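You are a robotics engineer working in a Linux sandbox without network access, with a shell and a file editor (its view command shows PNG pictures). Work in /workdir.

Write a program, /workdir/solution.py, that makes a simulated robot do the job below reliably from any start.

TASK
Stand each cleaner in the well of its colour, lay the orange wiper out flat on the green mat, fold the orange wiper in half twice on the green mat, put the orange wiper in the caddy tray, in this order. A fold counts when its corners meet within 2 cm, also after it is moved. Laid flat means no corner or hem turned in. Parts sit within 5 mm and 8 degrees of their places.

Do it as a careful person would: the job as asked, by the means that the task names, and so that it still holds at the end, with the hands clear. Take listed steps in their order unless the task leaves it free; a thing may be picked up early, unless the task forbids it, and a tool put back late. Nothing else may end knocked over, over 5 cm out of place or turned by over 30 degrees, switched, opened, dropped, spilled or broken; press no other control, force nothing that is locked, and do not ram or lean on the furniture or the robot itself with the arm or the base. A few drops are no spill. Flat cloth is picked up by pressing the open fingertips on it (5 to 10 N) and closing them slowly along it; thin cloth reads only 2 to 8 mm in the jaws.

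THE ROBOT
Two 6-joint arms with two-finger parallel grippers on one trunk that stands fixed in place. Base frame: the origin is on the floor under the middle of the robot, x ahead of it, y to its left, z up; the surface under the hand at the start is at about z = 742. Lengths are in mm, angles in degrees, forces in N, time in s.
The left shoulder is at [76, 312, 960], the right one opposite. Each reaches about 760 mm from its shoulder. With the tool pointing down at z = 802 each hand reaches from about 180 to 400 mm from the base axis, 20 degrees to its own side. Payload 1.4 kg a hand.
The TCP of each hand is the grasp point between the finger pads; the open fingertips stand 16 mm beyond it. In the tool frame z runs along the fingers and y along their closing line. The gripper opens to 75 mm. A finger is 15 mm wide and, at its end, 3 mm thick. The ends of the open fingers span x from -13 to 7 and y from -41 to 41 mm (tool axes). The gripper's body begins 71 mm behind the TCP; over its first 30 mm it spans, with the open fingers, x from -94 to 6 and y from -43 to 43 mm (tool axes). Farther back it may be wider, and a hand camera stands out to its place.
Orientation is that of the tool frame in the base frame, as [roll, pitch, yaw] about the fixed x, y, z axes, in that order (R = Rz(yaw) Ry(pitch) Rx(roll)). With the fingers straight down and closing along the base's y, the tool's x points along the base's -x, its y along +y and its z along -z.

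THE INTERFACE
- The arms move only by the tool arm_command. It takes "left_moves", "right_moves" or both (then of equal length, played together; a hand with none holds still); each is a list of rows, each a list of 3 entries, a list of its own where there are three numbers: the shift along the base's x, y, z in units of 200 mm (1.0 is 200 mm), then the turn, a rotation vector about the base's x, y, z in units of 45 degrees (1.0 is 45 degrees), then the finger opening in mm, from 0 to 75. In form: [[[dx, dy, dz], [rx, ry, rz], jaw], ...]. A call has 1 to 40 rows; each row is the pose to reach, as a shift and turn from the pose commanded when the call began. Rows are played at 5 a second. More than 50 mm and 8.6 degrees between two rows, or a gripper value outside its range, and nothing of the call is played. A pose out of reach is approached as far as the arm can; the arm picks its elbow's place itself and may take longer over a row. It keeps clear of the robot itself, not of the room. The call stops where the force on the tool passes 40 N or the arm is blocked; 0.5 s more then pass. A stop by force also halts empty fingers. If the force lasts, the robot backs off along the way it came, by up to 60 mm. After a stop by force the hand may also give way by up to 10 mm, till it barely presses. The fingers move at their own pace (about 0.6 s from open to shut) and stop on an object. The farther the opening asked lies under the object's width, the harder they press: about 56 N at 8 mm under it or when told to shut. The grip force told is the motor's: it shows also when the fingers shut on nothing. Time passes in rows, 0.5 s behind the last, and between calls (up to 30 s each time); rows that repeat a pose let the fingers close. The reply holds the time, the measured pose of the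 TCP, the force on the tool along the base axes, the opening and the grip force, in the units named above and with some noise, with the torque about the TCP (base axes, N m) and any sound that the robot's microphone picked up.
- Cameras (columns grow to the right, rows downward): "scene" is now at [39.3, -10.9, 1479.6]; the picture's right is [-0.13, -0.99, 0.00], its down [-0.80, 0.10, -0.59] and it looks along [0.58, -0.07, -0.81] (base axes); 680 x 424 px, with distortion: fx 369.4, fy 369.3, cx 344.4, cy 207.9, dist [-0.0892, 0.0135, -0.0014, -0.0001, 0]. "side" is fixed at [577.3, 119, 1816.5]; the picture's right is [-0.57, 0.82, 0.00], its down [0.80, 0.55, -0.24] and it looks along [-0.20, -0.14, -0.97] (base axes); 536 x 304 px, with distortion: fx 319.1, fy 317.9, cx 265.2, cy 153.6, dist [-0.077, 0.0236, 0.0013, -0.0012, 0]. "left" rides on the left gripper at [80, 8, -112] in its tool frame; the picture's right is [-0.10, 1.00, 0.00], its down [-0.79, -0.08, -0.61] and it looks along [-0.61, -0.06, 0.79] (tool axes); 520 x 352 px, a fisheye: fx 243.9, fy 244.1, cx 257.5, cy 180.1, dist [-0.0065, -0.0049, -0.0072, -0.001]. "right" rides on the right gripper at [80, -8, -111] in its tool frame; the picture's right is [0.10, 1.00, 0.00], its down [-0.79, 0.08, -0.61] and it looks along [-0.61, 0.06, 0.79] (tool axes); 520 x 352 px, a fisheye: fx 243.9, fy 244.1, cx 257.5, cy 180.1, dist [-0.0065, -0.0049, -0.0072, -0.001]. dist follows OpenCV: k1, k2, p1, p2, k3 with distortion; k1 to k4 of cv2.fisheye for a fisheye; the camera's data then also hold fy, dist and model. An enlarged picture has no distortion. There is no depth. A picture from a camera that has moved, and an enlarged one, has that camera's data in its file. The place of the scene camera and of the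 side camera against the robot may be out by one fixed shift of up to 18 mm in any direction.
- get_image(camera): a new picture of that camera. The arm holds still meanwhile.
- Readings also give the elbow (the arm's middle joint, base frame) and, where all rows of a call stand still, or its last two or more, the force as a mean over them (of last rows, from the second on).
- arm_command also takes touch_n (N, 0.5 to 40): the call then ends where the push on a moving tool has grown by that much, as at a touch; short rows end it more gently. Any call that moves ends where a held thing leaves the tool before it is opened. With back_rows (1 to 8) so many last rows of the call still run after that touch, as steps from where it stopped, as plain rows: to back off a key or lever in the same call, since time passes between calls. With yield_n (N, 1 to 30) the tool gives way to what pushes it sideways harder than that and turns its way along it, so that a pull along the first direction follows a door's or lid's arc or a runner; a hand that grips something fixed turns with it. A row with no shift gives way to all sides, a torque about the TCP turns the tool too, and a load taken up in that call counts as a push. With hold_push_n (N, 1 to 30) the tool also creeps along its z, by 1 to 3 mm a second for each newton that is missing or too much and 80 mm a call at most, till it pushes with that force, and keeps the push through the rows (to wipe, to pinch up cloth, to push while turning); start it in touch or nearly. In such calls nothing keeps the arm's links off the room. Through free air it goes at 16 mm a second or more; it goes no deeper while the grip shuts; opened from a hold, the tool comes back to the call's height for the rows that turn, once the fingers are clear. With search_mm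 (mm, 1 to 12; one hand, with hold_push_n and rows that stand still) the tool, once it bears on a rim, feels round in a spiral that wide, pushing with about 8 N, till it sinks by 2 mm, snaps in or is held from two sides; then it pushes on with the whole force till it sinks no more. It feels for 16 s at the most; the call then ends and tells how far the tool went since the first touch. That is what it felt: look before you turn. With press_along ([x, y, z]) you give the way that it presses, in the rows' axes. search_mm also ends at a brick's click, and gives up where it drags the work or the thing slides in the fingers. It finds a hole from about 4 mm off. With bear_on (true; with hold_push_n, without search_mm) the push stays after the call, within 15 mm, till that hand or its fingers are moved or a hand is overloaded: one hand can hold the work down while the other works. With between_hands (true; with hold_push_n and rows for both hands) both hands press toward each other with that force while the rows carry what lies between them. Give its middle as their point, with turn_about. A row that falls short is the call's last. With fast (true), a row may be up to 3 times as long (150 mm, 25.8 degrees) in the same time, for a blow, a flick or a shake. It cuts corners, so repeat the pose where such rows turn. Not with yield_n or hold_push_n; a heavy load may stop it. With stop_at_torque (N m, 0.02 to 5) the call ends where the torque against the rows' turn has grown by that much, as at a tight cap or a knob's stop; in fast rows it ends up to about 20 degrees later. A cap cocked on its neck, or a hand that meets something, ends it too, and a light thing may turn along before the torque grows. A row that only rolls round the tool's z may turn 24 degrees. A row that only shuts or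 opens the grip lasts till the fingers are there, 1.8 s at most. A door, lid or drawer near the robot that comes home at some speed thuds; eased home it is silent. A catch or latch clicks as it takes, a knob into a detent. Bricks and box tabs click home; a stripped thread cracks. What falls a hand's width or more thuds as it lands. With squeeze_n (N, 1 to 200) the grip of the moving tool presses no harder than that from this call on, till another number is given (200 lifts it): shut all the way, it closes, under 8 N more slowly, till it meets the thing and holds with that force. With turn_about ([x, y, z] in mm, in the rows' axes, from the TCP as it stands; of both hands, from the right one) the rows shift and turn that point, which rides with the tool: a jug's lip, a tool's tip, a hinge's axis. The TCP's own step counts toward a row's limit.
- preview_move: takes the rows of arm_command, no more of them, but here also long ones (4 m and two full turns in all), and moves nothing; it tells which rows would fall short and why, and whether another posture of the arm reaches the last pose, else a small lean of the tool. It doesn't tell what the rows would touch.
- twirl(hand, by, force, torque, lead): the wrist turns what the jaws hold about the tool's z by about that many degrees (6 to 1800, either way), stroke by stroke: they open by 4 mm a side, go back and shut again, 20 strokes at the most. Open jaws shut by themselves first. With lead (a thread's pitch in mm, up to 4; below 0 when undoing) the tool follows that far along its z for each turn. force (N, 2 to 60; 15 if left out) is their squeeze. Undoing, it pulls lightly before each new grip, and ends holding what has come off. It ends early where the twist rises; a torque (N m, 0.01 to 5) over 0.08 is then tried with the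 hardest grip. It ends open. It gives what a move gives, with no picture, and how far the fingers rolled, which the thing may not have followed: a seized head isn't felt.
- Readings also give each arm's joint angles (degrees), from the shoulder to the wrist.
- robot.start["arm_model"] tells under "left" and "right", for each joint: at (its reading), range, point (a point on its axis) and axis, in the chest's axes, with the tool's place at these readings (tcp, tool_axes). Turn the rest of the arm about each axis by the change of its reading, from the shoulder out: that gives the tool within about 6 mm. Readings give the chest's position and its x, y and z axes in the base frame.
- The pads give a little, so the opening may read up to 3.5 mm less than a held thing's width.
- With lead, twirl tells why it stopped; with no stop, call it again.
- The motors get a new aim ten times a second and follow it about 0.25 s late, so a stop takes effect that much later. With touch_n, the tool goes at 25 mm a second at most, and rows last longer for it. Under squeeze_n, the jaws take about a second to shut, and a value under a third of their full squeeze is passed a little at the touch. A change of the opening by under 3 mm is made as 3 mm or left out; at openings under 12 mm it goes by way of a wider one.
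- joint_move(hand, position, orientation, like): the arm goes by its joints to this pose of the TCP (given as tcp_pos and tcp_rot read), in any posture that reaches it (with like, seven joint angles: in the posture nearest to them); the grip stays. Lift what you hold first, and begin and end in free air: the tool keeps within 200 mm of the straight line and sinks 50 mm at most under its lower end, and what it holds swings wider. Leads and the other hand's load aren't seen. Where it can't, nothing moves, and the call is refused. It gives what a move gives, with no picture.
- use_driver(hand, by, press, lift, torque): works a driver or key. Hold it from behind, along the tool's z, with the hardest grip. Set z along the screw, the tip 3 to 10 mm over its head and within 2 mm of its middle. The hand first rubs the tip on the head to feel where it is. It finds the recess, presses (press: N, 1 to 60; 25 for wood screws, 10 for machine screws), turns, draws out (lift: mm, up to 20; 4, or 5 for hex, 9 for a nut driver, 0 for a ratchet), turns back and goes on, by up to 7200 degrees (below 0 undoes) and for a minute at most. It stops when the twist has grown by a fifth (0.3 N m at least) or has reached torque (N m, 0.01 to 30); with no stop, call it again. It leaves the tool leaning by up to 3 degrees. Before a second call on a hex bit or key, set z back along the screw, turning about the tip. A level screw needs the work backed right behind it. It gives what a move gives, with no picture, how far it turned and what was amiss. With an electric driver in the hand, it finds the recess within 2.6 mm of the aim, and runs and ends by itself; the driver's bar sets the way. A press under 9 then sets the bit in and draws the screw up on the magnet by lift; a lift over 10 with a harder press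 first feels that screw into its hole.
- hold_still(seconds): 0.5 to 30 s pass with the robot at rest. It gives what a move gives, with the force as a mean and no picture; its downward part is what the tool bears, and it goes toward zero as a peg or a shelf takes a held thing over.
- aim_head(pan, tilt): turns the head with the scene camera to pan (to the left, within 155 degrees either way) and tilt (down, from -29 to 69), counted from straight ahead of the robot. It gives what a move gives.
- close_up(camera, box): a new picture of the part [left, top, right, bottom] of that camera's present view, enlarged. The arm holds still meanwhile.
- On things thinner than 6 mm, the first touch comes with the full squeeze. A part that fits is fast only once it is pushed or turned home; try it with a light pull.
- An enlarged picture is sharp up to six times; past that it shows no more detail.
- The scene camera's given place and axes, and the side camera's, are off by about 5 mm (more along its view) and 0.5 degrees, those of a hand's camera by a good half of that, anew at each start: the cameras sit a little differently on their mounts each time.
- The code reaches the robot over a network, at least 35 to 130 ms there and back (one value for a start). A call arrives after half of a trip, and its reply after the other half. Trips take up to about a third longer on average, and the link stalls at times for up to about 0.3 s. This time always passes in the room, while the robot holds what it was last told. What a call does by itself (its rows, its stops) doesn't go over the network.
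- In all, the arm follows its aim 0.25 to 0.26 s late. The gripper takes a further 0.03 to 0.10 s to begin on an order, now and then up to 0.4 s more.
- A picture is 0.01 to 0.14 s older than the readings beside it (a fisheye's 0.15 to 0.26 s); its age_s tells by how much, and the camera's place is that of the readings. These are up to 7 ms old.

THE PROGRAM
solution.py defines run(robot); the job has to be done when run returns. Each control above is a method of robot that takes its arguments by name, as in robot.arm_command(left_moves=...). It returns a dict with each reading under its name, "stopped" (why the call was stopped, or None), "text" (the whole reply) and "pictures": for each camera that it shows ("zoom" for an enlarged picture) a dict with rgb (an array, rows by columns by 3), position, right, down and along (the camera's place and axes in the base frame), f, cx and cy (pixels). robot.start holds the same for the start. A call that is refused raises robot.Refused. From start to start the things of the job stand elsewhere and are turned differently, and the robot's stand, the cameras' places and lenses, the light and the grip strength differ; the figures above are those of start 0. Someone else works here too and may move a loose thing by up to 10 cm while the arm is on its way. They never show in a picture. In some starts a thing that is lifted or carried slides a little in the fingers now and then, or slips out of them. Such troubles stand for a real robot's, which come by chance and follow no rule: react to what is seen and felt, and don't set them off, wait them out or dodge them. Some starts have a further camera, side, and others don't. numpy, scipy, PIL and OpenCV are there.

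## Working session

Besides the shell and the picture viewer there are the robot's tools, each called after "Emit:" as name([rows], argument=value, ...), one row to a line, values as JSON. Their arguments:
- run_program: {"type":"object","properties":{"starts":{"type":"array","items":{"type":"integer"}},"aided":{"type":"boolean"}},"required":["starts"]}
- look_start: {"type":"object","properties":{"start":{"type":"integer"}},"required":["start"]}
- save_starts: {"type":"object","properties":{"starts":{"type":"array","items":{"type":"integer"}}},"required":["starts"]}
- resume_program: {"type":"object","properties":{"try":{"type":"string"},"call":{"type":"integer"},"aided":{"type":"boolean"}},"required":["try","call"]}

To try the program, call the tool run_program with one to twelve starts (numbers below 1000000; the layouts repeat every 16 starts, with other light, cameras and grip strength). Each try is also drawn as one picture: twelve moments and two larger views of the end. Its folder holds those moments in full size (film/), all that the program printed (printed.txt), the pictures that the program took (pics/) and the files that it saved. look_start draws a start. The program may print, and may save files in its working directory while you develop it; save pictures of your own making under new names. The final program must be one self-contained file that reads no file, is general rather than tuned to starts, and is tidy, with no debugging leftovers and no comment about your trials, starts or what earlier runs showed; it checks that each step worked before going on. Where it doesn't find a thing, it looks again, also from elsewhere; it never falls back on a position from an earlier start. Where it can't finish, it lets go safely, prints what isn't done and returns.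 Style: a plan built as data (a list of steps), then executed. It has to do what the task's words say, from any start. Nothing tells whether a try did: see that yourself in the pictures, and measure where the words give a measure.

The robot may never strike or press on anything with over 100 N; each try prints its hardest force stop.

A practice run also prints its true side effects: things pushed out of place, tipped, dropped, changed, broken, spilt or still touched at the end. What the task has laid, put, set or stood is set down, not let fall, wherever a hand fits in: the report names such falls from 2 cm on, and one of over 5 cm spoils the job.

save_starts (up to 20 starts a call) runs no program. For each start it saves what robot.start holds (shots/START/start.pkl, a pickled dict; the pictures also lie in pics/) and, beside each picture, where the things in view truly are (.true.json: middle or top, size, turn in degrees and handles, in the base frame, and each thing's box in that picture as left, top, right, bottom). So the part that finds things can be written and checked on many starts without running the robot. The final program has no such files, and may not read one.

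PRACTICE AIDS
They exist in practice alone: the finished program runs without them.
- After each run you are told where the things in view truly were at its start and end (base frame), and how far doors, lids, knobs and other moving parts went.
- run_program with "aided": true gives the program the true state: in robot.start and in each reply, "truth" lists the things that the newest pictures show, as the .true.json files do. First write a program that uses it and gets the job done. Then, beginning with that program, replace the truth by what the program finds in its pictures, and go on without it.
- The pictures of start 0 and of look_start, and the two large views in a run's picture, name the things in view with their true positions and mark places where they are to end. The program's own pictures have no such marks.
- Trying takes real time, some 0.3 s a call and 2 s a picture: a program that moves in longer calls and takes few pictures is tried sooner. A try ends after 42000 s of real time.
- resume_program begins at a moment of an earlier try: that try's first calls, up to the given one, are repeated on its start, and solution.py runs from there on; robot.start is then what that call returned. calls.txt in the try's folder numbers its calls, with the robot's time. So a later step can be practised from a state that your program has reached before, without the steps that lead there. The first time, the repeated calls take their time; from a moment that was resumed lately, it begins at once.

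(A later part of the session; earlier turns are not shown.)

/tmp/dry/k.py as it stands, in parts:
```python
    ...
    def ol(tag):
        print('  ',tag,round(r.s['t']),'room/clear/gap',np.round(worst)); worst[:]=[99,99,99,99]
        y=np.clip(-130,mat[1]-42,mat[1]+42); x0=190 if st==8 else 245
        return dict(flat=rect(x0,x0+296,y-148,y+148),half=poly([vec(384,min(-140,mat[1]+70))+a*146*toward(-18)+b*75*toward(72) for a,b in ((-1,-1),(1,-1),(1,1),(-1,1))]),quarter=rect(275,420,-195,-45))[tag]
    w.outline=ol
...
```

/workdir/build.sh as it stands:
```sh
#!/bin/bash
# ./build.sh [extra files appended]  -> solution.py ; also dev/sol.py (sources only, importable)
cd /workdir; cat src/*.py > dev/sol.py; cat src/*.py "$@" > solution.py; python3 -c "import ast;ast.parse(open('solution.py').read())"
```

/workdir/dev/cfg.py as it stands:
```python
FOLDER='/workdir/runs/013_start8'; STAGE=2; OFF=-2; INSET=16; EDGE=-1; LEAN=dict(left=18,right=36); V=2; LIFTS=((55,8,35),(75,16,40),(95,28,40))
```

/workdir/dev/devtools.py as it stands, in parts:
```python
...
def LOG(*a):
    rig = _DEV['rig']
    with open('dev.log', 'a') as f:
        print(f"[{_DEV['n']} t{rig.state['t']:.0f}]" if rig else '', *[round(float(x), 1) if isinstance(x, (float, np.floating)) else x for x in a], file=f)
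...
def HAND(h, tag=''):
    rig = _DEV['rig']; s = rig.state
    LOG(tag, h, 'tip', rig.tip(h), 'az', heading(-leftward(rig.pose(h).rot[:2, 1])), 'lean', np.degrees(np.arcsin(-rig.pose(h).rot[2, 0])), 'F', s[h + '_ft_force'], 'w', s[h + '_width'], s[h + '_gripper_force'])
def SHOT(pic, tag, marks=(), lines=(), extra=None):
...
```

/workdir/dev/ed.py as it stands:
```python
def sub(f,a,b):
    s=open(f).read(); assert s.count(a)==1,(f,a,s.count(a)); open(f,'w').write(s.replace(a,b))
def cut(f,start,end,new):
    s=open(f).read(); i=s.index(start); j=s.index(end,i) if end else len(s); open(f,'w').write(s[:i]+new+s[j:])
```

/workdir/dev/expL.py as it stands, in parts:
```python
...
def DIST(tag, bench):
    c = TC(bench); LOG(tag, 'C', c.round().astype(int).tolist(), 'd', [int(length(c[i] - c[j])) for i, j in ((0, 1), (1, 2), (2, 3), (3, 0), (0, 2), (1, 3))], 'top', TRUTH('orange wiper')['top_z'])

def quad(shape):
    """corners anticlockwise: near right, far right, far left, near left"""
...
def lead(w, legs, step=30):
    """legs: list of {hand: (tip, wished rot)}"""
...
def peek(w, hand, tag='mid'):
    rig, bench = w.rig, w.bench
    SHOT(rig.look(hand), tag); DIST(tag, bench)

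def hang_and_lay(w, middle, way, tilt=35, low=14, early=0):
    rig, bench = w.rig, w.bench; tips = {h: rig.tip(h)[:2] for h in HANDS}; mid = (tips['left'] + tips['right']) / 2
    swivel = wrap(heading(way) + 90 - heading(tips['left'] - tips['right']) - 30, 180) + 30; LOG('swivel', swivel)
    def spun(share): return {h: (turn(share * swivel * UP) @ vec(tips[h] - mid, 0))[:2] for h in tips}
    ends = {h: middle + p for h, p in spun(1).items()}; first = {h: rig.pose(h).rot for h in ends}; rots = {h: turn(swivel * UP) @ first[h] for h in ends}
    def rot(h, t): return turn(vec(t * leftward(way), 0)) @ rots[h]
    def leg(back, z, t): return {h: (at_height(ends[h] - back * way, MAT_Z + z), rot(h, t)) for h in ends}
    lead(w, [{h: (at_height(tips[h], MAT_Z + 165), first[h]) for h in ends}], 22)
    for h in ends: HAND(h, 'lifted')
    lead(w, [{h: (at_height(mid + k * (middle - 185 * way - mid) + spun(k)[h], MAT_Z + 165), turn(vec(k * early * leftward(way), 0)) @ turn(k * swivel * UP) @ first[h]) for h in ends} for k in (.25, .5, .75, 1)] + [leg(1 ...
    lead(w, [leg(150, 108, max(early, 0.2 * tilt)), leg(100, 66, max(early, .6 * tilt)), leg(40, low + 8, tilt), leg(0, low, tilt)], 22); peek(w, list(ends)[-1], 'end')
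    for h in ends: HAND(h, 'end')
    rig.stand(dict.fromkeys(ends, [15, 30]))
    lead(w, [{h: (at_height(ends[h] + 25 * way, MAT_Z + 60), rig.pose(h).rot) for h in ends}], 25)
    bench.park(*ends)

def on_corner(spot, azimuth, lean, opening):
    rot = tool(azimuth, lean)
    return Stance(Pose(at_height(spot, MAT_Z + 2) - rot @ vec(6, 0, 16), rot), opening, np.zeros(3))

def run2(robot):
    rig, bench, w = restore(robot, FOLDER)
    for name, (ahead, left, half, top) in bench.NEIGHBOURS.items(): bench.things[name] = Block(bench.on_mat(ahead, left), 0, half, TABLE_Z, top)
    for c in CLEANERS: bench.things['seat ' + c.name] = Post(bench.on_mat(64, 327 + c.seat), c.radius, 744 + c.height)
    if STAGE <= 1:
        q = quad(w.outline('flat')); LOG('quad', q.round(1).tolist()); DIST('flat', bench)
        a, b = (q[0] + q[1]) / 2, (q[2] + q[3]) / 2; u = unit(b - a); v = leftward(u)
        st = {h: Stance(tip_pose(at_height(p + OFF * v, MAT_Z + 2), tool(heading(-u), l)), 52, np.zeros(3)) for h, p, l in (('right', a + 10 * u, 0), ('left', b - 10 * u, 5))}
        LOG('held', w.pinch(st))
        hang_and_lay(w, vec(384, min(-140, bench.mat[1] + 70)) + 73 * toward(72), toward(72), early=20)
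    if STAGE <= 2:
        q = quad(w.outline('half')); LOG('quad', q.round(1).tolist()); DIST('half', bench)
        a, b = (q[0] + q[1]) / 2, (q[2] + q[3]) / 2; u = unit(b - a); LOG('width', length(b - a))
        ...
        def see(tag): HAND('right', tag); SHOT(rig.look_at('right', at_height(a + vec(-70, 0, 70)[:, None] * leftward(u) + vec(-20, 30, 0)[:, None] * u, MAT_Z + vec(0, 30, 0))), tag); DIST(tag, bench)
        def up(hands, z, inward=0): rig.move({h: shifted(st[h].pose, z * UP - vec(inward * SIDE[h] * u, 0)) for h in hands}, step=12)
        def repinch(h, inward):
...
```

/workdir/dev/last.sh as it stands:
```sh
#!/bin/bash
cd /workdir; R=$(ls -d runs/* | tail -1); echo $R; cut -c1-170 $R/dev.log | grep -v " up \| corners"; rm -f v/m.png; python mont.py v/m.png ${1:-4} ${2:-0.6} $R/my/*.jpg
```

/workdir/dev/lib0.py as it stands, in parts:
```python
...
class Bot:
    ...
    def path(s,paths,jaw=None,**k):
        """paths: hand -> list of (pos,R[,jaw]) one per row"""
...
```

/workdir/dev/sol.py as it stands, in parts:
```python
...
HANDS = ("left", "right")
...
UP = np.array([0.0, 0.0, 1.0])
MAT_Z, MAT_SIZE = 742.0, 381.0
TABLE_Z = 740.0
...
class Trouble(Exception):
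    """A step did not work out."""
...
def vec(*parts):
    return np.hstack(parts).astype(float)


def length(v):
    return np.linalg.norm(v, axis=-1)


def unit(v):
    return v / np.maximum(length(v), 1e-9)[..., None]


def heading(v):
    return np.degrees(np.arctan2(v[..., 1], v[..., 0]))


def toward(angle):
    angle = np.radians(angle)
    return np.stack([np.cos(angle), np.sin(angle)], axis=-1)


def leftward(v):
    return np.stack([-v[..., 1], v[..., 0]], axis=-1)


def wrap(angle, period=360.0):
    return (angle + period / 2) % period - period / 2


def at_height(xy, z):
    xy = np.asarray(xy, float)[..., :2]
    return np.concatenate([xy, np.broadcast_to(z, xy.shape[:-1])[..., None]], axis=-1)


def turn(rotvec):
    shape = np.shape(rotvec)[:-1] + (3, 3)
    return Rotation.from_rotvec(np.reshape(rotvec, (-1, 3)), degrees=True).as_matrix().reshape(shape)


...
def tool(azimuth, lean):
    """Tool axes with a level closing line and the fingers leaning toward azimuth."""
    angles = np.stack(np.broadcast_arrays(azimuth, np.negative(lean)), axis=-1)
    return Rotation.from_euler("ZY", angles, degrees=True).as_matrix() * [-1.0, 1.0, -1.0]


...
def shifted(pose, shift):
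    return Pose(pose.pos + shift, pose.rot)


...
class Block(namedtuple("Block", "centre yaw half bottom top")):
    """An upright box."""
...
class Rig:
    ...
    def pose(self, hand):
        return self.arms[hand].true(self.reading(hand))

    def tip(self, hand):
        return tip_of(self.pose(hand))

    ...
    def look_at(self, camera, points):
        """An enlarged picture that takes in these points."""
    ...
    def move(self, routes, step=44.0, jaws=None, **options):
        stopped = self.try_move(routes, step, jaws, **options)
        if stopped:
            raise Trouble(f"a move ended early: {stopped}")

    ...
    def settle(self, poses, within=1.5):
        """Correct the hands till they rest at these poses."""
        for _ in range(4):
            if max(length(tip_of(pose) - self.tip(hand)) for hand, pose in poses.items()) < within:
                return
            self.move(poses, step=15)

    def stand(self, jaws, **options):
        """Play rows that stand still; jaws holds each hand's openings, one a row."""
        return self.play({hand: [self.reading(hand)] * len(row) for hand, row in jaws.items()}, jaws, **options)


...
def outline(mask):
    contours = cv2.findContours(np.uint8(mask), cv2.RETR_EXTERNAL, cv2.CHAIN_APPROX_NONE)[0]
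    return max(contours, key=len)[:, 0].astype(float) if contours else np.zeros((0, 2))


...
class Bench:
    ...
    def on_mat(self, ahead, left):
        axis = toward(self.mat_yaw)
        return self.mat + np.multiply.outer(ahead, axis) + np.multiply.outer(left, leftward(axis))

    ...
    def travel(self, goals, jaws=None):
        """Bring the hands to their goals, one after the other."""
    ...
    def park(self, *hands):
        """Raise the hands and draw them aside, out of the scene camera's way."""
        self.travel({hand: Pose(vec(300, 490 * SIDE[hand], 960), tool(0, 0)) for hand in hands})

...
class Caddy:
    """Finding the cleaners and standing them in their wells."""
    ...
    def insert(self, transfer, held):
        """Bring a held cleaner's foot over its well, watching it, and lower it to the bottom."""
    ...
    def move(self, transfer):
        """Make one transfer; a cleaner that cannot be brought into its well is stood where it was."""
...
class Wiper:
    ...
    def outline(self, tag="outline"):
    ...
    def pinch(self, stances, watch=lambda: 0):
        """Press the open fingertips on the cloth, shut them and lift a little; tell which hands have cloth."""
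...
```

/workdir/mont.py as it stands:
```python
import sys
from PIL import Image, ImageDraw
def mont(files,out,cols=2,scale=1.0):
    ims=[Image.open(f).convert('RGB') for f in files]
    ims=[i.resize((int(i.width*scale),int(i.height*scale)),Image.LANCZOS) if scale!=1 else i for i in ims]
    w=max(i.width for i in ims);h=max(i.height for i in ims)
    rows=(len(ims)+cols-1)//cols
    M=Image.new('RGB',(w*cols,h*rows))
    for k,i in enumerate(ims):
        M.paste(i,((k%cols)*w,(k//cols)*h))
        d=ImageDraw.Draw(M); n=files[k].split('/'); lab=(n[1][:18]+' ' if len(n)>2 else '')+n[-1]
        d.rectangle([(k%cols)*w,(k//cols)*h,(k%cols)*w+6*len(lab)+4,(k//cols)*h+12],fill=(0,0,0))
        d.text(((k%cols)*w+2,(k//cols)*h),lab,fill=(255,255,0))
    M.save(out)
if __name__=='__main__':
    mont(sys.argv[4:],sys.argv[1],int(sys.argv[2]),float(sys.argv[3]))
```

View /workdir/v/m.png

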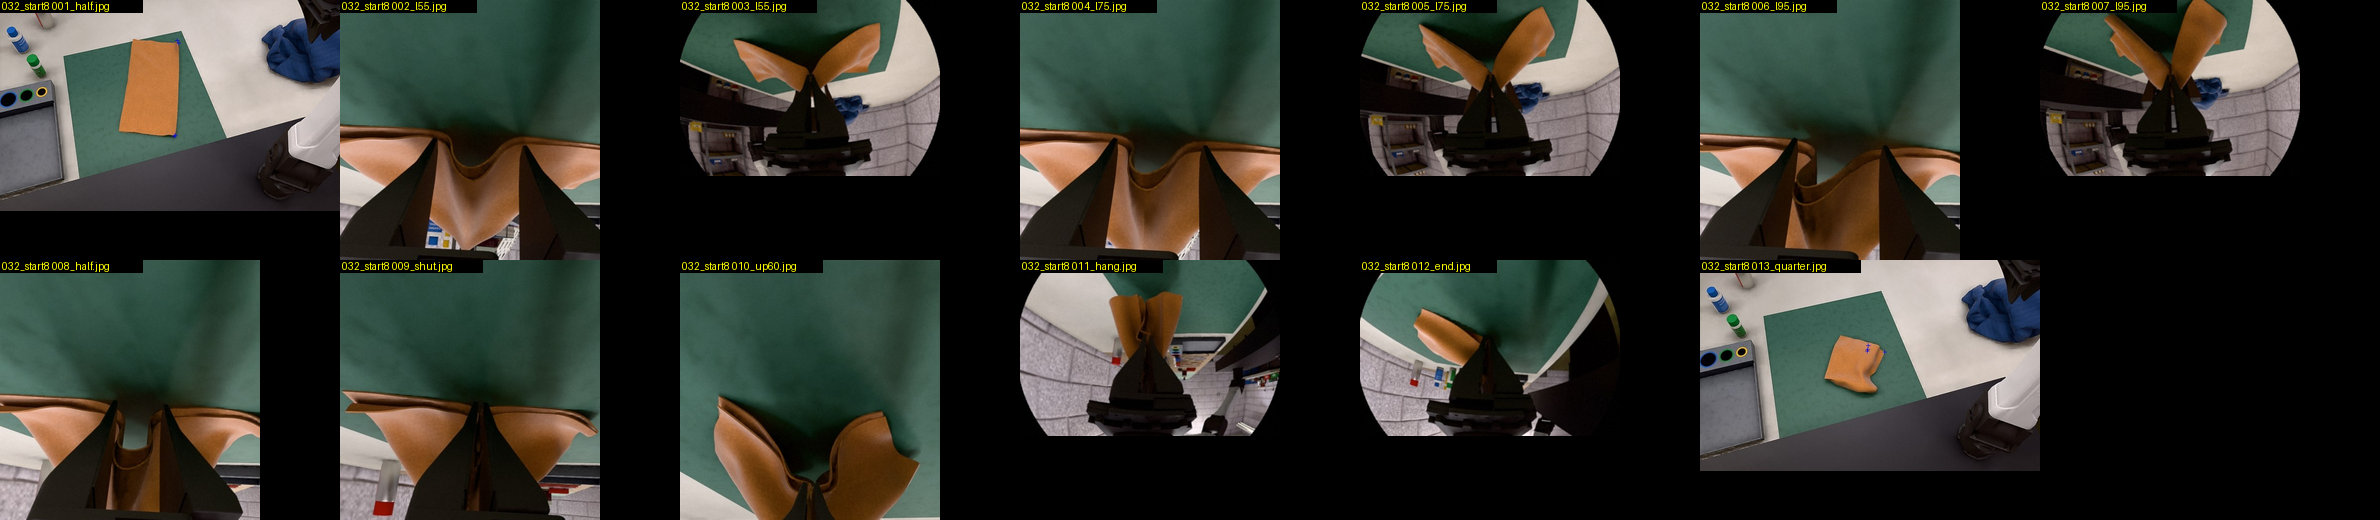

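```bash
cd /workdir
cat > /tmp/e.py <<'EOF'
import sys; sys.path.insert(0,'dev')
from ed import *
e='dev/expL.py'
cut(e,"def hang_and_lay","def on_corner",'''def hang_and_lay(w, middle, way, tilt=35, low=14, early=0, first=None, gap=None, flap=125):
    rig, bench = w.rig, w.bench; tips = {h: rig.tip(h)[:2] for h in HANDS}; mid = (tips['left'] + tips['right']) / 2
    if gap: tips = {h: mid + gap / 2 * unit(tips[h] - mid) for h in HANDS}
    swivel = wrap(heading(way) + 90 - heading(tips['left'] - tips['right']) - 30, 180) + 30; LOG('swivel', swivel)
    def spun(share): return {h: (turn(share * swivel * UP) @ vec(tips[h] - mid, 0))[:2] for h in tips}
    ends = {h: middle + p for h, p in spun(1).items()}; first = first or {h: rig.pose(h).rot for h in ends}; rots = {h: turn(swivel * UP) @ first[h] for h in ends}
    def rot(h, t): return turn(vec(t * leftward(way), 0)) @ rots[h]
    def leg(back, z, t): return {h: (at_height(ends[h] - back * way, MAT_Z + z), rot(h, t)) for h in ends}
    lead(w, [{h: (at_height(tips[h], MAT_Z + z), first[h]) for h in ends} for z in (70, 160)], 22)
    for h in ends: HAND(h, 'lifted')
    lead(w, [{h: (at_height(mid + k * (middle - 195 * way - mid) + spun(k)[h], MAT_Z + 160), turn(vec(k * early * leftward(way), 0)) @ turn(k * swivel * UP) @ first[h]) for h in ends} for k in (.25, .5, .75, 1)] + [leg(195, flap + 14, early)], 24); peek(w, list(ends)[-1], 'hang')
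    lead(w, [leg(145, flap - 16, max(early, 0.2 * tilt)), leg(90, flap - 60, max(early, .6 * tilt)), leg(35, low + 8, tilt), leg(0, low, tilt)], 22); peek(w, list(ends)[-1], 'end')
    for h in ends: HAND(h, 'end')
    rig.stand(dict.fromkeys(ends, [15, 30]))
    lead(w, [{h: (at_height(ends[h] + 25 * way, MAT_Z + 60), rig.pose(h).rot) for h in ends}], 25)
    bench.park(*ends)

''')
cut(e,"        def up(hands",None,"""        bench.travel({'right': shifted(st['right'].pose, 26 * UP)}, {'right': 56}); rig.settle({'right': shifted(st['right'].pose, 8 * UP)})
        w.pinch({'left': st['left']})
        rig.move({'left': shifted(on_corner(spots['left'] - 8 * u, heading(-u), 35, 0).pose, LIFT * UP), 'right': shifted(on_corner(spots['right'], heading(u), 24, 0).pose, 9 * UP)}, step=12); see('ridge')
        rig.stand({'right': [0, 0]}); see('shut')
        hang_and_lay(w, vec(285, min(-100, bench.mat[1] + 110)), toward(WAY), tilt=25, first=dict(left=tool(heading(-u), 26), right=tool(heading(u), 42)), gap=length(rig.tip('left') - rig.tip('right')) - 2)
    q = quad(w.outline('quarter')); LOG('quad', q.round().tolist()); DIST('quarter', bench)
    if STAGE <= 3:
        tray = bench.on_mat(-66, 325); b = (q[3] + q[0]) / 2; u = leftward(unit(q[0] - q[3]))
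        w.pinch({'left': on_corner(b + 2 * u, heading(u), 8, 44)}, watch=lambda: peek(w, 'left', 'pinch'))
        rim = tray[1] - 96; legs = [(b, 22, heading(u)), (vec(tray[0], rim - 45), 45, -75), (vec(tray[0], rim + 60), 48, -90), (vec(tray[0], rim + 130), 30, -90), (vec(tray[0], rim + 172), 14, -90)]
        for p, z, az in legs:
            lead(w, [{'left': (at_height(p, MAT_Z + z), tool(az, 12))}], 16); peek(w, 'left', 'drag')
        rig.stand({'left': vec([0] * 6, np.linspace(8, 44, 6))}, hold_push_n=3, press_along=[0, 0, -1]); peek(w, 'left', 'open')
        rig.move({'left': shifted(rig.pose('left'), 50 * UP)}, step=20); bench.park('left')
        SHOT(rig.look_at('scene', at_height(tray + vec(-130, 130)[:, None], 750)), 'tray'); DIST('tray', bench)
""")
EOF
python /tmp/e.py; echo "FOLDER='/workdir/runs/013_start8'; STAGE=2; OFF=-2; INSET=14; EDGE=-1; LEAN=dict(left=18,right=36); LIFT=60; WAY=155" > dev/cfg.py; ./build.sh dev/devtools.py dev/setup.py dev/expL.py dev/cfg.py; cd /tmp/dry && sed -i 's/quarter=rect(275,420,-195,-45)/quarter=poly([vec(285,min(-100,mat[1]+110))+(a*72+58)*toward(-25)+b*73*toward(65) for a,b in ((-1,-1),(1,-1),(1,1),(-1,1))])/; s/    print(.cpu.,/    print(np.round(worst),/' k.py && python k.py
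```

```text
(360, -95)
   half 5 room/clear/gap [ 7. 99. 99. 99.]
   quarter 40 room/clear/gap [10. 12. 23. 49.]
the left hand has no room at [294. 229. 781.]
[15. -5. 99. 99.] 7.582031488418579
(410, -245)
   half 3 room/clear/gap [12. 94. 99. 99.]
   quarter 38 room/clear/gap [ 9. -2. 23. 55.]
the left hand has no room at [344.  79. 781.]
[11. -5. 99. 99.] 7.489123106002808
(360, -245)
   half 3 room/clear/gap [15. 99. 99. 99.]
   quarter 38 room/clear/gap [ 7. -6. 23. 55.]
the left hand has no room at [294.  79. 781.]
[15. -5. 99. 99.] 7.2467522621154785
(360, -45)
   half 4 room/clear/gap [13. 99. 99. 99.]
   quarter 39 room/clear/gap [10. 12. 23. 49.]
the left hand has no room at [294. 279. 781.]
[15. -5. 99. 99.] 6.312466621398926
(410, -95)
   half 5 room/clear/gap [14. 99. 99. 99.]
   quarter 39 room/clear/gap [10. 12. 23. 49.]
the left hand has no room at [344. 229. 781.]
[15. -5. 99. 99.] 7.08290958404541
```

```bash
cd /workdir && cat > /tmp/e.py <<'EOF'
import sys; sys.path.insert(0,'dev')
from ed import *
e='dev/expL.py'
sub(e,"    if STAGE <= 1:","""    bench.things.pop('caddy')
    for name, (ahead, left, half, top) in Caddy.PARTS.items(): bench.things[name] = Block(bench.on_mat(64 + ahead, 327 + left), 0, half, TABLE_Z, top)
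    if STAGE <= 1:""")
sub(e,"rim + 172","rim + 166")
EOF
python /tmp/e.py; ./build.sh dev/devtools.py dev/setup.py dev/expL.py dev/cfg.py; cd /tmp/dry && python k.py | head -8
```

```text
(360, -95)
   half 5 room/clear/gap [ 7. 99. 99. 99.]
   quarter 40 room/clear/gap [10. 12. 23. 49.]
[15. -5. 99. 99.] 7.40796422958374
(410, -245)
   half 3 room/clear/gap [12. 94. 99. 99.]
   quarter 38 room/clear/gap [ 9. -2. 23. 55.]
[11. -5. 99. 99.] 5.912473440170288
```

Emit:
resume_program(try="029_start8", call=159, aided=true)

```text
start 8: the program ran to its end; ended at 403 s after 50 calls; force stops 0; side effects: none; picture: runs/033_start8/film.png
truly, at the start (base frame, mm): contact cleaner can middle [688.0, 130.0, 802.0], turned 134.0 degrees; alcohol bottle middle [607.0, 212.0, 790.0], turned -26.0 degrees; swab tube middle [502.0, 162.0, 785.0], turned -116.0 degrees; grease pen middle [617.0, 310.0, 795.0], turned -88.0 degrees; orange wiper middle [334.0, -63.0, 764.0], its own corners [[382.0, 26.0, 750.0], [389.0, -71.0, 743.0], [308.0, -124.0, 743.0], [319.0, 15.0, 789.0]], 21% lying open; green mat top [360.0, -95.0, 742.0], turned 90.0 degrees; caddy tray top [294.0, 230.0, 744.0], turned 90.0 degrees; cleaning caddy middle [325.0, 230.0, 759.0], turned -90.0 degrees; black plug middle [422.0, 407.0, 746.0], turned -90.0 degrees; black lead middle [294.0, 431.0, 743.0]; black plug middle [422.0, 455.0, 746.0], turned -90.0 degrees; blue plug middle [422.0, 509.0, 746.0], turned -90.0 degrees; blue lead middle [294.0, 533.0, 743.0]; blue plug middle [422.0, 557.0, 746.0], turned -90.0 degrees; brown plug middle [422.0, 611.0, 746.0], turned -90.0 degrees; brown lead middle [294.0, 635.0, 743.0]
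truly, at the end (base frame, mm): contact cleaner can middle [688.0, 130.0, 802.0], turned 134.0 degrees; alcohol bottle middle [607.0, 212.0, 790.0], turned -26.0 degrees; swab tube middle [502.0, 162.0, 785.0], turned -116.0 degrees; grease pen middle [617.0, 310.0, 795.0], turned -88.0 degrees; orange wiper middle [313.0, 134.0, 752.0], its own corners [[374.0, -41.0, 747.0], [159.0, 153.0, 768.0], [231.0, 298.0, 747.0], [300.0, 18.0, 758.0]], 56% lying open; green mat top [360.0, -95.0, 742.0], turned 90.0 degrees; caddy tray top [294.0, 230.0, 744.0], turned 90.0 degrees; black lead middle [294.0, 431.0, 743.0]; blue lead middle [294.0, 533.0, 743.0]; blue work t-shirt middle [374.0, -616.0, 786.0], its own corners (two of the hem, then the upper outer ends) [[472.0, -659.0, 742.0], [440.0, -640.0, 741.0], [471.0, -576.0, 770.0], [470.0, -590.0, 744.0]], the middle of its top edge [315.0, -595.0, 819.0], 12% lying open; black plug middle [422.0, 455.0, 746.0], turned -90.0 degrees; blue plug middle [422.0, 509.0, 746.0], turned -90.0 degrees; black plug middle [422.0, 407.0, 746.0], turned -90.0 degrees; blue plug middle [422.0, 557.0, 746.0], turned -90.0 degrees; brown lead middle [294.0, 635.0, 743.0]; brown plug middle [422.0, 611.0, 746.0], turned -90.0 degrees
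```

```bash
cd /workdir && dev/last.sh 6 0.55 | grep -v "l[0-9]* right tip"
```

```text
runs/033_start8
[1 t326] quad [[219.8, -150.2], [493.8, -249.0], [544.8, -115.2], [270.3, -15.1]]
[1 t326] half C [[497, -248, 746], [222, -148, 751], [220, -144, 753], [498, -243, 758]] d [292, 4, 295, 13, 295, 291] top 758.0
[1 t326] width 143.7
[8 t341] down [406.1 -69.  747.8] left tip [405.5 -69.6 743.8] az -110.6 lean 18.1 F [-2.7, 2.8, 7.3] w 54.0 0.0
[9 t344] shut left tip [400.4 -65.2 742.9] az -110.0 lean 17.9 F [0.6, 0.0, 7.7] w 0.0 42.8
[11 t348] ridge right tip [ 365.2 -180.4  757.9] az 69.6 lean 24.7 F [-1.4, -0.4, 0.6] w 56.2 0.0
[12 t348] ridge C [[497, -248, 746], [222, -148, 751], [220, -143, 753], [498, -242, 758]] d [292, 5, 295, 13, 296, 291] top 758.0
[13 t349] shut right tip [ 365.  -181.5  757.5] az 69.4 lean 24.4 F [-2.4, -0.4, 0.2] w 0.0 41.2
[14 t349] shut C [[497, -248, 746], [222, -148, 751], [220, -143, 753], [498, -242, 758]] d [292, 5, 295, 13, 296, 291] top 758.0
[14 t349] swivel -4.7
[15 t352] lifted left tip [407.2 -71.4 905.8] az -110.6 lean 31.8 F [-5.7, 4.5, -1.0] w 0.0 43.6
[15 t352] lifted right tip [ 362.7 -185.9  899.4] az 69.3 lean 41.3 F [-0.1, 0.8, -2.5] w 0.0 41.7
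[17 t354] hang C [[497, -248, 746], [222, -148, 751], [220, -143, 753], [498, -242, 758]] d [292, 5, 295, 13, 296, 291] top 758.0
[19 t357] end C [[497, -248, 746], [222, -148, 751], [220, -143, 753], [498, -242, 758]] d [292, 5, 295, 13, 296, 291] top 758.0
[19 t357] end left tip [313.3 -44.  758.7] az -114.2 lean 27.9 F [2.7, -2.4, -2.6] w 0.0 43.6
[19 t357] end right tip [ 258.3 -156.9  755.3] az 74.8 lean 39.9 F [2.2, -0.4, -1.4] w 0.0 41.6
[25 t370] quad [[220.0, -150.0], [493.0, -249.0], [545.0, -115.0], [271.0, -15.0]]
[25 t370] quarter C [[497, -248, 746], [222, -148, 751], [220, -143, 753], [498, -242, 758]] d [292, 5, 295, 13, 296, 291] top 758.0
[28 t378] down [253.  -85.4 746.8] left tip [250.6 -86.4 747.3] az -20.8 lean 7.3 F [0.6, 0.1, 6.3] w 44.1 0.0
[29 t378] pinch C [[497, -248, 746], [222, -148, 751], [220, -143, 752], [498, -242, 758]] d [292, 5, 295, 13, 296, 291] top 758.0
[30 t383] shut left tip [248.9 -86.  746. ] az -20.5 lean 6.6 F [0.7, -1.3, 7.0] w 1.9 56.5
[31 t383] pinch C [[497, -247, 746], [223, -144, 755], [222, -133, 752], [496, -243, 759]] d [292, 11, 295, 13, 297, 290] top 759.0
[34 t385] drag C [[497, -247, 747], [223, -144, 756], [219, -125, 751], [490, -243, 759]] d [292, 20, 295, 14, 303, 284] top 778.0
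[36 t389] drag C [[460, -206, 747], [199, -75, 755], [241, 91, 744], [372, -172, 757]] d [292, 171, 294, 94, 369, 198] top 798.0
[38 t391] drag C [[413, -122, 747], [174, 45, 755], [235, 202, 763], [331, -75, 758]] d [291, 168, 293, 95, 370, 197] top 806.0
[40 t393] drag C [[384, -62, 747], [160, 124, 756], [232, 274, 748], [308, -7, 758]] d [291, 166, 291, 94, 368, 197] top 786.0
[42 t394] drag C [[370, -33, 747], [154, 160, 770], [230, 308, 747], [295, 26, 758]] d [290, 167, 289, 96, 368, 194] top 777.0
[44 t398] open C [[369, -31, 747], [154, 163, 768], [226, 308, 747], [295, 28, 758]] d [290, 163, 288, 95, 367, 195] top 777.0
[47 t403] tray C [[369, -31, 747], [154, 163, 768], [226, 308, 747], [295, 28, 758]] d [290, 163, 288, 95, 367, 195] top 777.0
```

View /workdir/v/m.png

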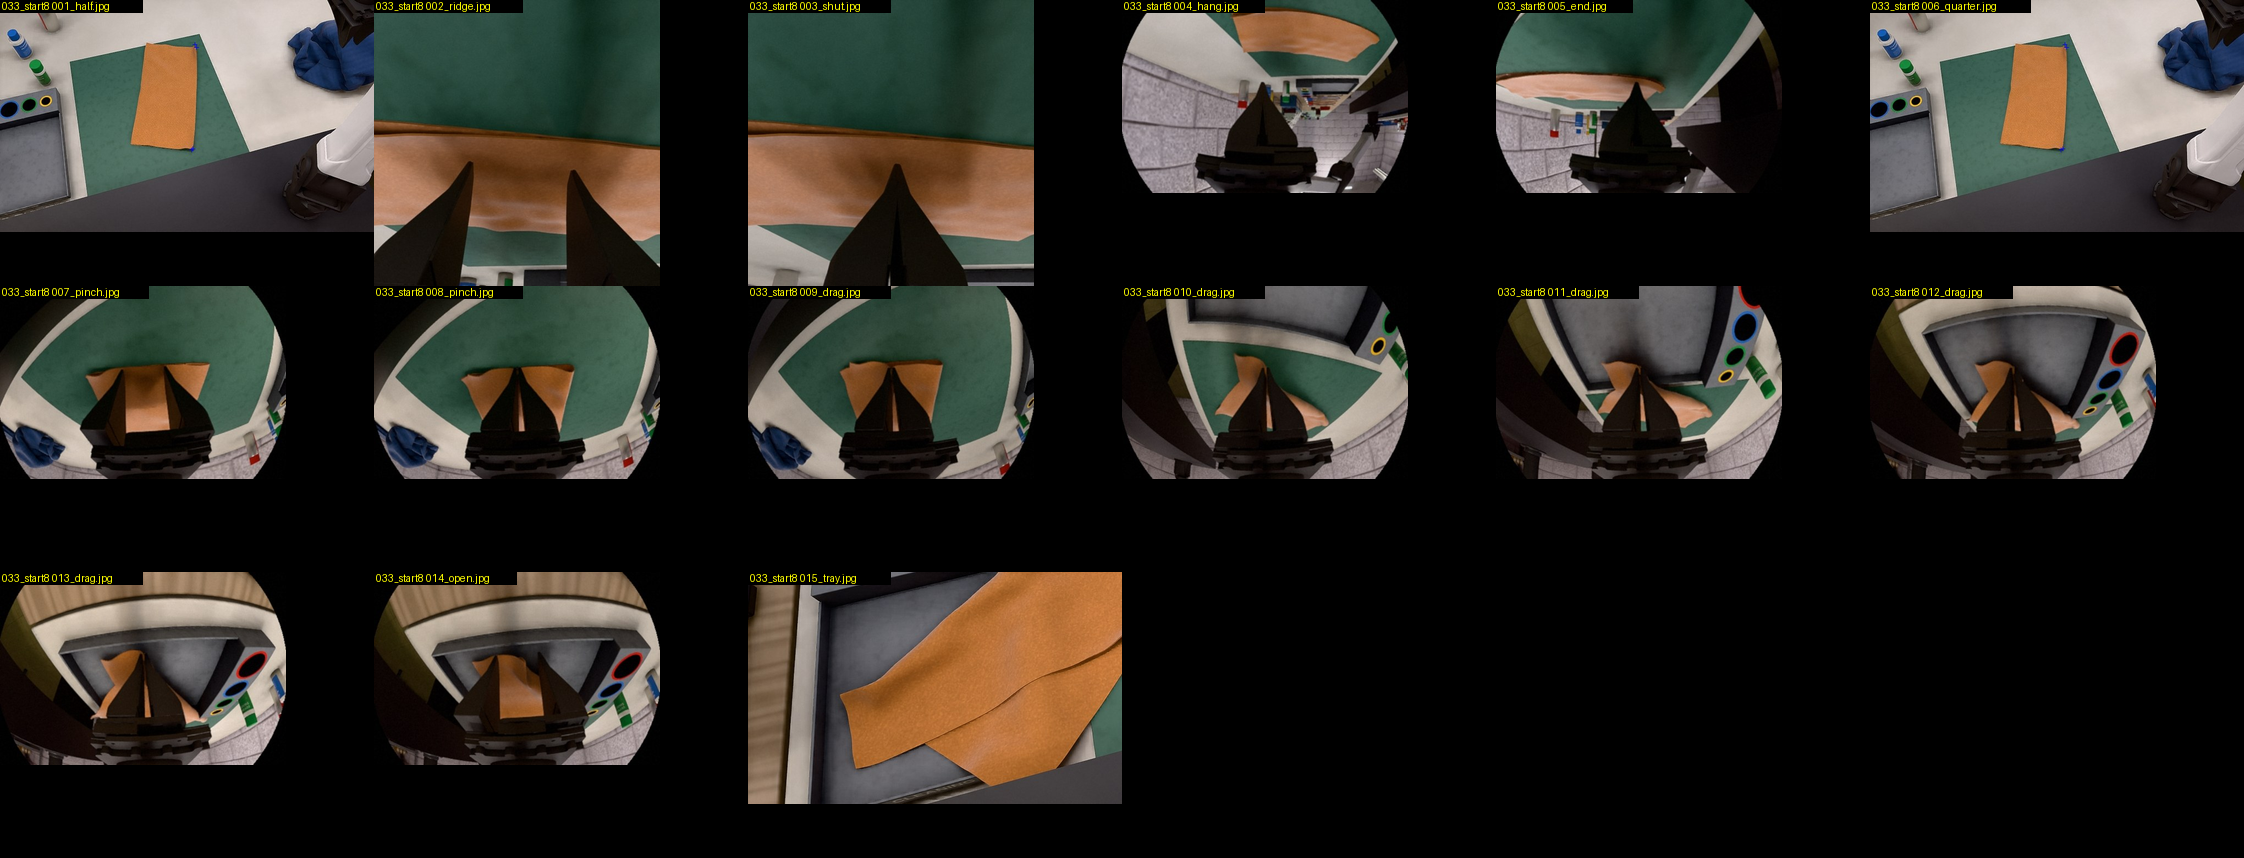

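```bash
cd /workdir && cat > /tmp/e.py <<'EOF'
import sys; sys.path.insert(0,'dev')
from ed import *
e='dev/expL.py'
cut(e,"        bench.travel({'right': shifted(st['right'].pose, 26","        rig.stand({'right': [0, 0]})","""        bench.travel({'right': shifted(st['right'].pose, vec(-40 * u, 22))}, {'right': 58})
        if not w.pinch({'left': st['left']}): raise Trouble('miss')
        goal = {'left': shifted(on_corner(spots['left'] - 8 * u, heading(-u), 32, 0).pose, LIFT * UP), 'right': shifted(on_corner(spots['right'], heading(u), 25, 0).pose, 9 * UP)}
        rig.move({'left': shifted(goal['left'], -20 * UP), 'right': shifted(goal['right'], vec(-12 * u, 0))}, step=12); rig.move(goal, step=10); rig.settle(goal); see('ridge')
""")
sub(e,"on_corner(b + 2 * u, heading(u), 8, 44)","on_corner(b, heading(u), 4, 50)")
EOF
python /tmp/e.py; echo "FOLDER='/workdir/runs/013_start8'; STAGE=2; OFF=-2; INSET=12; EDGE=0; LEAN=dict(left=4,right=30); LIFT=60; WAY=155" > dev/cfg.py; ./build.sh dev/devtools.py dev/setup.py dev/expL.py dev/cfg.py; cd /tmp/dry && python k.py 2>&1| head -8
```

```text
(360, -95)
   half 5 room/clear/gap [ 7. 99. 99. 99.]
   quarter 40 room/clear/gap [ 6. 12. 30. 42.]
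[15.  3. 99. 99.] 6.849487066268921
(410, -245)
   half 3 room/clear/gap [12. 94. 99. 99.]
   quarter 40 room/clear/gap [-11.  -1.  37.  54.]
[ 7.  3. 99. 99.] 6.827785015106201
```

Emit:
resume_program(try="029_start8", call=159, aided=true)

```text
start 8: the program ran to its end; ended at 406 s after 53 calls; force stops 0; side effects: none; picture: runs/034_start8/film.png
truly, at the start (base frame, mm): contact cleaner can middle [688.0, 130.0, 802.0], turned 134.0 degrees; alcohol bottle middle [607.0, 212.0, 790.0], turned -26.0 degrees; swab tube middle [502.0, 162.0, 785.0], turned -116.0 degrees; grease pen middle [617.0, 310.0, 795.0], turned -88.0 degrees; orange wiper middle [334.0, -63.0, 764.0], its own corners [[382.0, 26.0, 750.0], [389.0, -71.0, 743.0], [308.0, -124.0, 743.0], [319.0, 15.0, 789.0]], 21% lying open; green mat top [360.0, -95.0, 742.0], turned 90.0 degrees; caddy tray top [294.0, 230.0, 744.0], turned 90.0 degrees; cleaning caddy middle [325.0, 230.0, 759.0], turned -90.0 degrees; black plug middle [422.0, 407.0, 746.0], turned -90.0 degrees; black lead middle [294.0, 431.0, 743.0]; black plug middle [422.0, 455.0, 746.0], turned -90.0 degrees; blue plug middle [422.0, 509.0, 746.0], turned -90.0 degrees; blue lead middle [294.0, 533.0, 743.0]; blue plug middle [422.0, 557.0, 746.0], turned -90.0 degrees; brown plug middle [422.0, 611.0, 746.0], turned -90.0 degrees; brown lead middle [294.0, 635.0, 743.0]
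truly, at the end (base frame, mm): contact cleaner can middle [688.0, 130.0, 802.0], turned 134.0 degrees; alcohol bottle middle [607.0, 212.0, 790.0], turned -26.0 degrees; swab tube middle [502.0, 162.0, 785.0], turned -116.0 degrees; grease pen middle [617.0, 310.0, 795.0], turned -88.0 degrees; orange wiper middle [287.0, 218.0, 752.0], its own corners [[239.0, 111.0, 744.0], [197.0, 169.0, 763.0], [198.0, 228.0, 759.0], [212.0, 210.0, 762.0]], 33% lying open; green mat top [360.0, -95.0, 742.0], turned 90.0 degrees; caddy tray top [294.0, 230.0, 744.0], turned 90.0 degrees; black lead middle [294.0, 431.0, 743.0]; blue lead middle [294.0, 533.0, 743.0]; blue work t-shirt middle [374.0, -616.0, 786.0], its own corners (two of the hem, then the upper outer ends) [[472.0, -659.0, 742.0], [440.0, -640.0, 741.0], [471.0, -576.0, 770.0], [470.0, -590.0, 744.0]], the middle of its top edge [315.0, -595.0, 819.0], 12% lying open; black plug middle [422.0, 455.0, 746.0], turned -90.0 degrees; blue plug middle [422.0, 509.0, 746.0], turned -90.0 degrees; black plug middle [422.0, 407.0, 746.0], turned -90.0 degrees; blue plug middle [422.0, 557.0, 746.0], turned -90.0 degrees; brown lead middle [294.0, 635.0, 743.0]; brown plug middle [422.0, 611.0, 746.0], turned -90.0 degrees
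```

```bash
cd /workdir && dev/last.sh 6 0.55 | grep -v "l[0-9]* right tip"
```

```text
runs/034_start8
[1 t326] quad [[219.8, -150.2], [493.8, -249.0], [544.8, -115.2], [270.3, -15.1]]
[1 t326] half C [[497, -248, 746], [222, -148, 751], [220, -144, 753], [498, -243, 758]] d [292, 4, 295, 13, 295, 291] top 758.0
[1 t326] width 143.7
[9 t342] down [405.5 -70.6 746.4] left tip [403.3 -68.8 748.1] az -110.6 lean 4.2 F [1.5, -2.0, 6.3] w 54.0 0.0
[10 t344] shut left tip [402.1 -65.9 747.6] az -110.4 lean 3.4 F [-2.0, 2.4, 7.2] w 1.9 56.2
[14 t350] ridge right tip [ 363. -184.  757.] az 69.3 lean 24.9 F [0.5, -0.2, 0.2] w 58.1 0.1
[15 t350] ridge C [[497, -223, 746], [241, -130, 761], [256, -132, 748], [469, -207, 757]] d [272, 19, 225, 34, 257, 240] top 832.0
[16 t352] shut right tip [ 360.8 -184.9  756.9] az 69.2 lean 24.8 F [-0.9, -0.3, 2.9] w 1.5 56.5
[17 t352] shut C [[486, -224, 745], [263, -151, 762], [272, -150, 750], [453, -207, 758]] d [235, 15, 189, 39, 226, 198] top 832.0
[17 t352] swivel -3.8
[18 t354] lifted left tip [404.2 -76.5 904.9] az -110.7 lean 32.1 F [-5.6, 2.8, -1.3] w 1.9 56.0
[18 t354] lifted right tip [ 361.3 -188.6  901.1] az 69.2 lean 42.2 F [-0.3, 0.0, -1.4] w 1.5 55.9
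[20 t356] hang C [[444, -161, 743], [410, -260, 772], [393, -268, 820], [466, -233, 802]] d [108, 51, 82, 95, 141, 69] top 930.0
[22 t360] end C [[420, -196, 743], [339, -224, 743], [285, -214, 743], [313, -195, 759]] d [85, 54, 37, 108, 136, 42] top 806.0
[22 t360] end left tip [314.5 -40.6 756.3] az -112.2 lean 28.1 F [1.1, -3.0, 0.1] w 1.5 56.1
[22 t360] end right tip [ 265.7 -153.3  758.7] az 77.6 lean 33.7 F [2.7, -0.6, 0.8] w 1.5 56.3
[28 t374] quad [[193.0, -154.0], [389.0, -241.0], [441.0, -101.0], [306.0, -28.0]]
[28 t374] quarter C [[420, -196, 743], [339, -224, 743], [285, -214, 743], [315, -196, 759]] d [85, 54, 38, 106, 136, 40] top 777.0
[31 t381] down [253.6 -95.2 746.4] left tip [253.3 -94.1 745.1] az -41.5 lean 3.8 F [-2.2, 4.1, 7.9] w 49.8 0.0
[32 t381] pinch C [[420, -196, 743], [339, -224, 743], [285, -214, 743], [315, -197, 759]] d [85, 54, 38, 106, 136, 39] top 772.0
[33 t386] shut left tip [251.8 -96.8 744.6] az -41.3 lean 3.8 F [-2.4, 2.5, 7.9] w 2.3 55.9
[34 t386] pinch C [[419, -196, 743], [337, -224, 743], [277, -208, 744], [314, -197, 760]] d [86, 62, 41, 106, 142, 39] top 769.0
[37 t388] drag C [[415, -198, 743], [331, -222, 743], [270, -201, 743], [309, -194, 759]] d [87, 64, 42, 107, 145, 39] top 778.0
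[39 t392] drag C [[270, -98, 743], [208, -37, 743], [194, 25, 743], [223, 6, 760]] d [86, 63, 38, 115, 144, 48] top 799.0
[41 t394] drag C [[242, 12, 743], [194, 81, 743], [188, 138, 762], [213, 112, 767]] d [84, 60, 36, 106, 138, 43] top 805.0
[43 t396] drag C [[237, 89, 743], [186, 155, 763], [193, 207, 759], [206, 189, 762]] d [85, 52, 22, 106, 126, 39] top 785.0
[45 t397] drag C [[234, 121, 745], [192, 179, 763], [193, 238, 759], [207, 220, 763]] d [73, 59, 23, 104, 124, 43] top 777.0
[47 t401] open C [[234, 121, 744], [192, 179, 763], [193, 238, 759], [207, 220, 762]] d [74, 59, 23, 104, 124, 43] top 777.0
[50 t406] tray C [[234, 121, 744], [192, 179, 763], [193, 238, 759], [207, 220, 762]] d [74, 59, 23, 104, 124, 43] top 777.0
```

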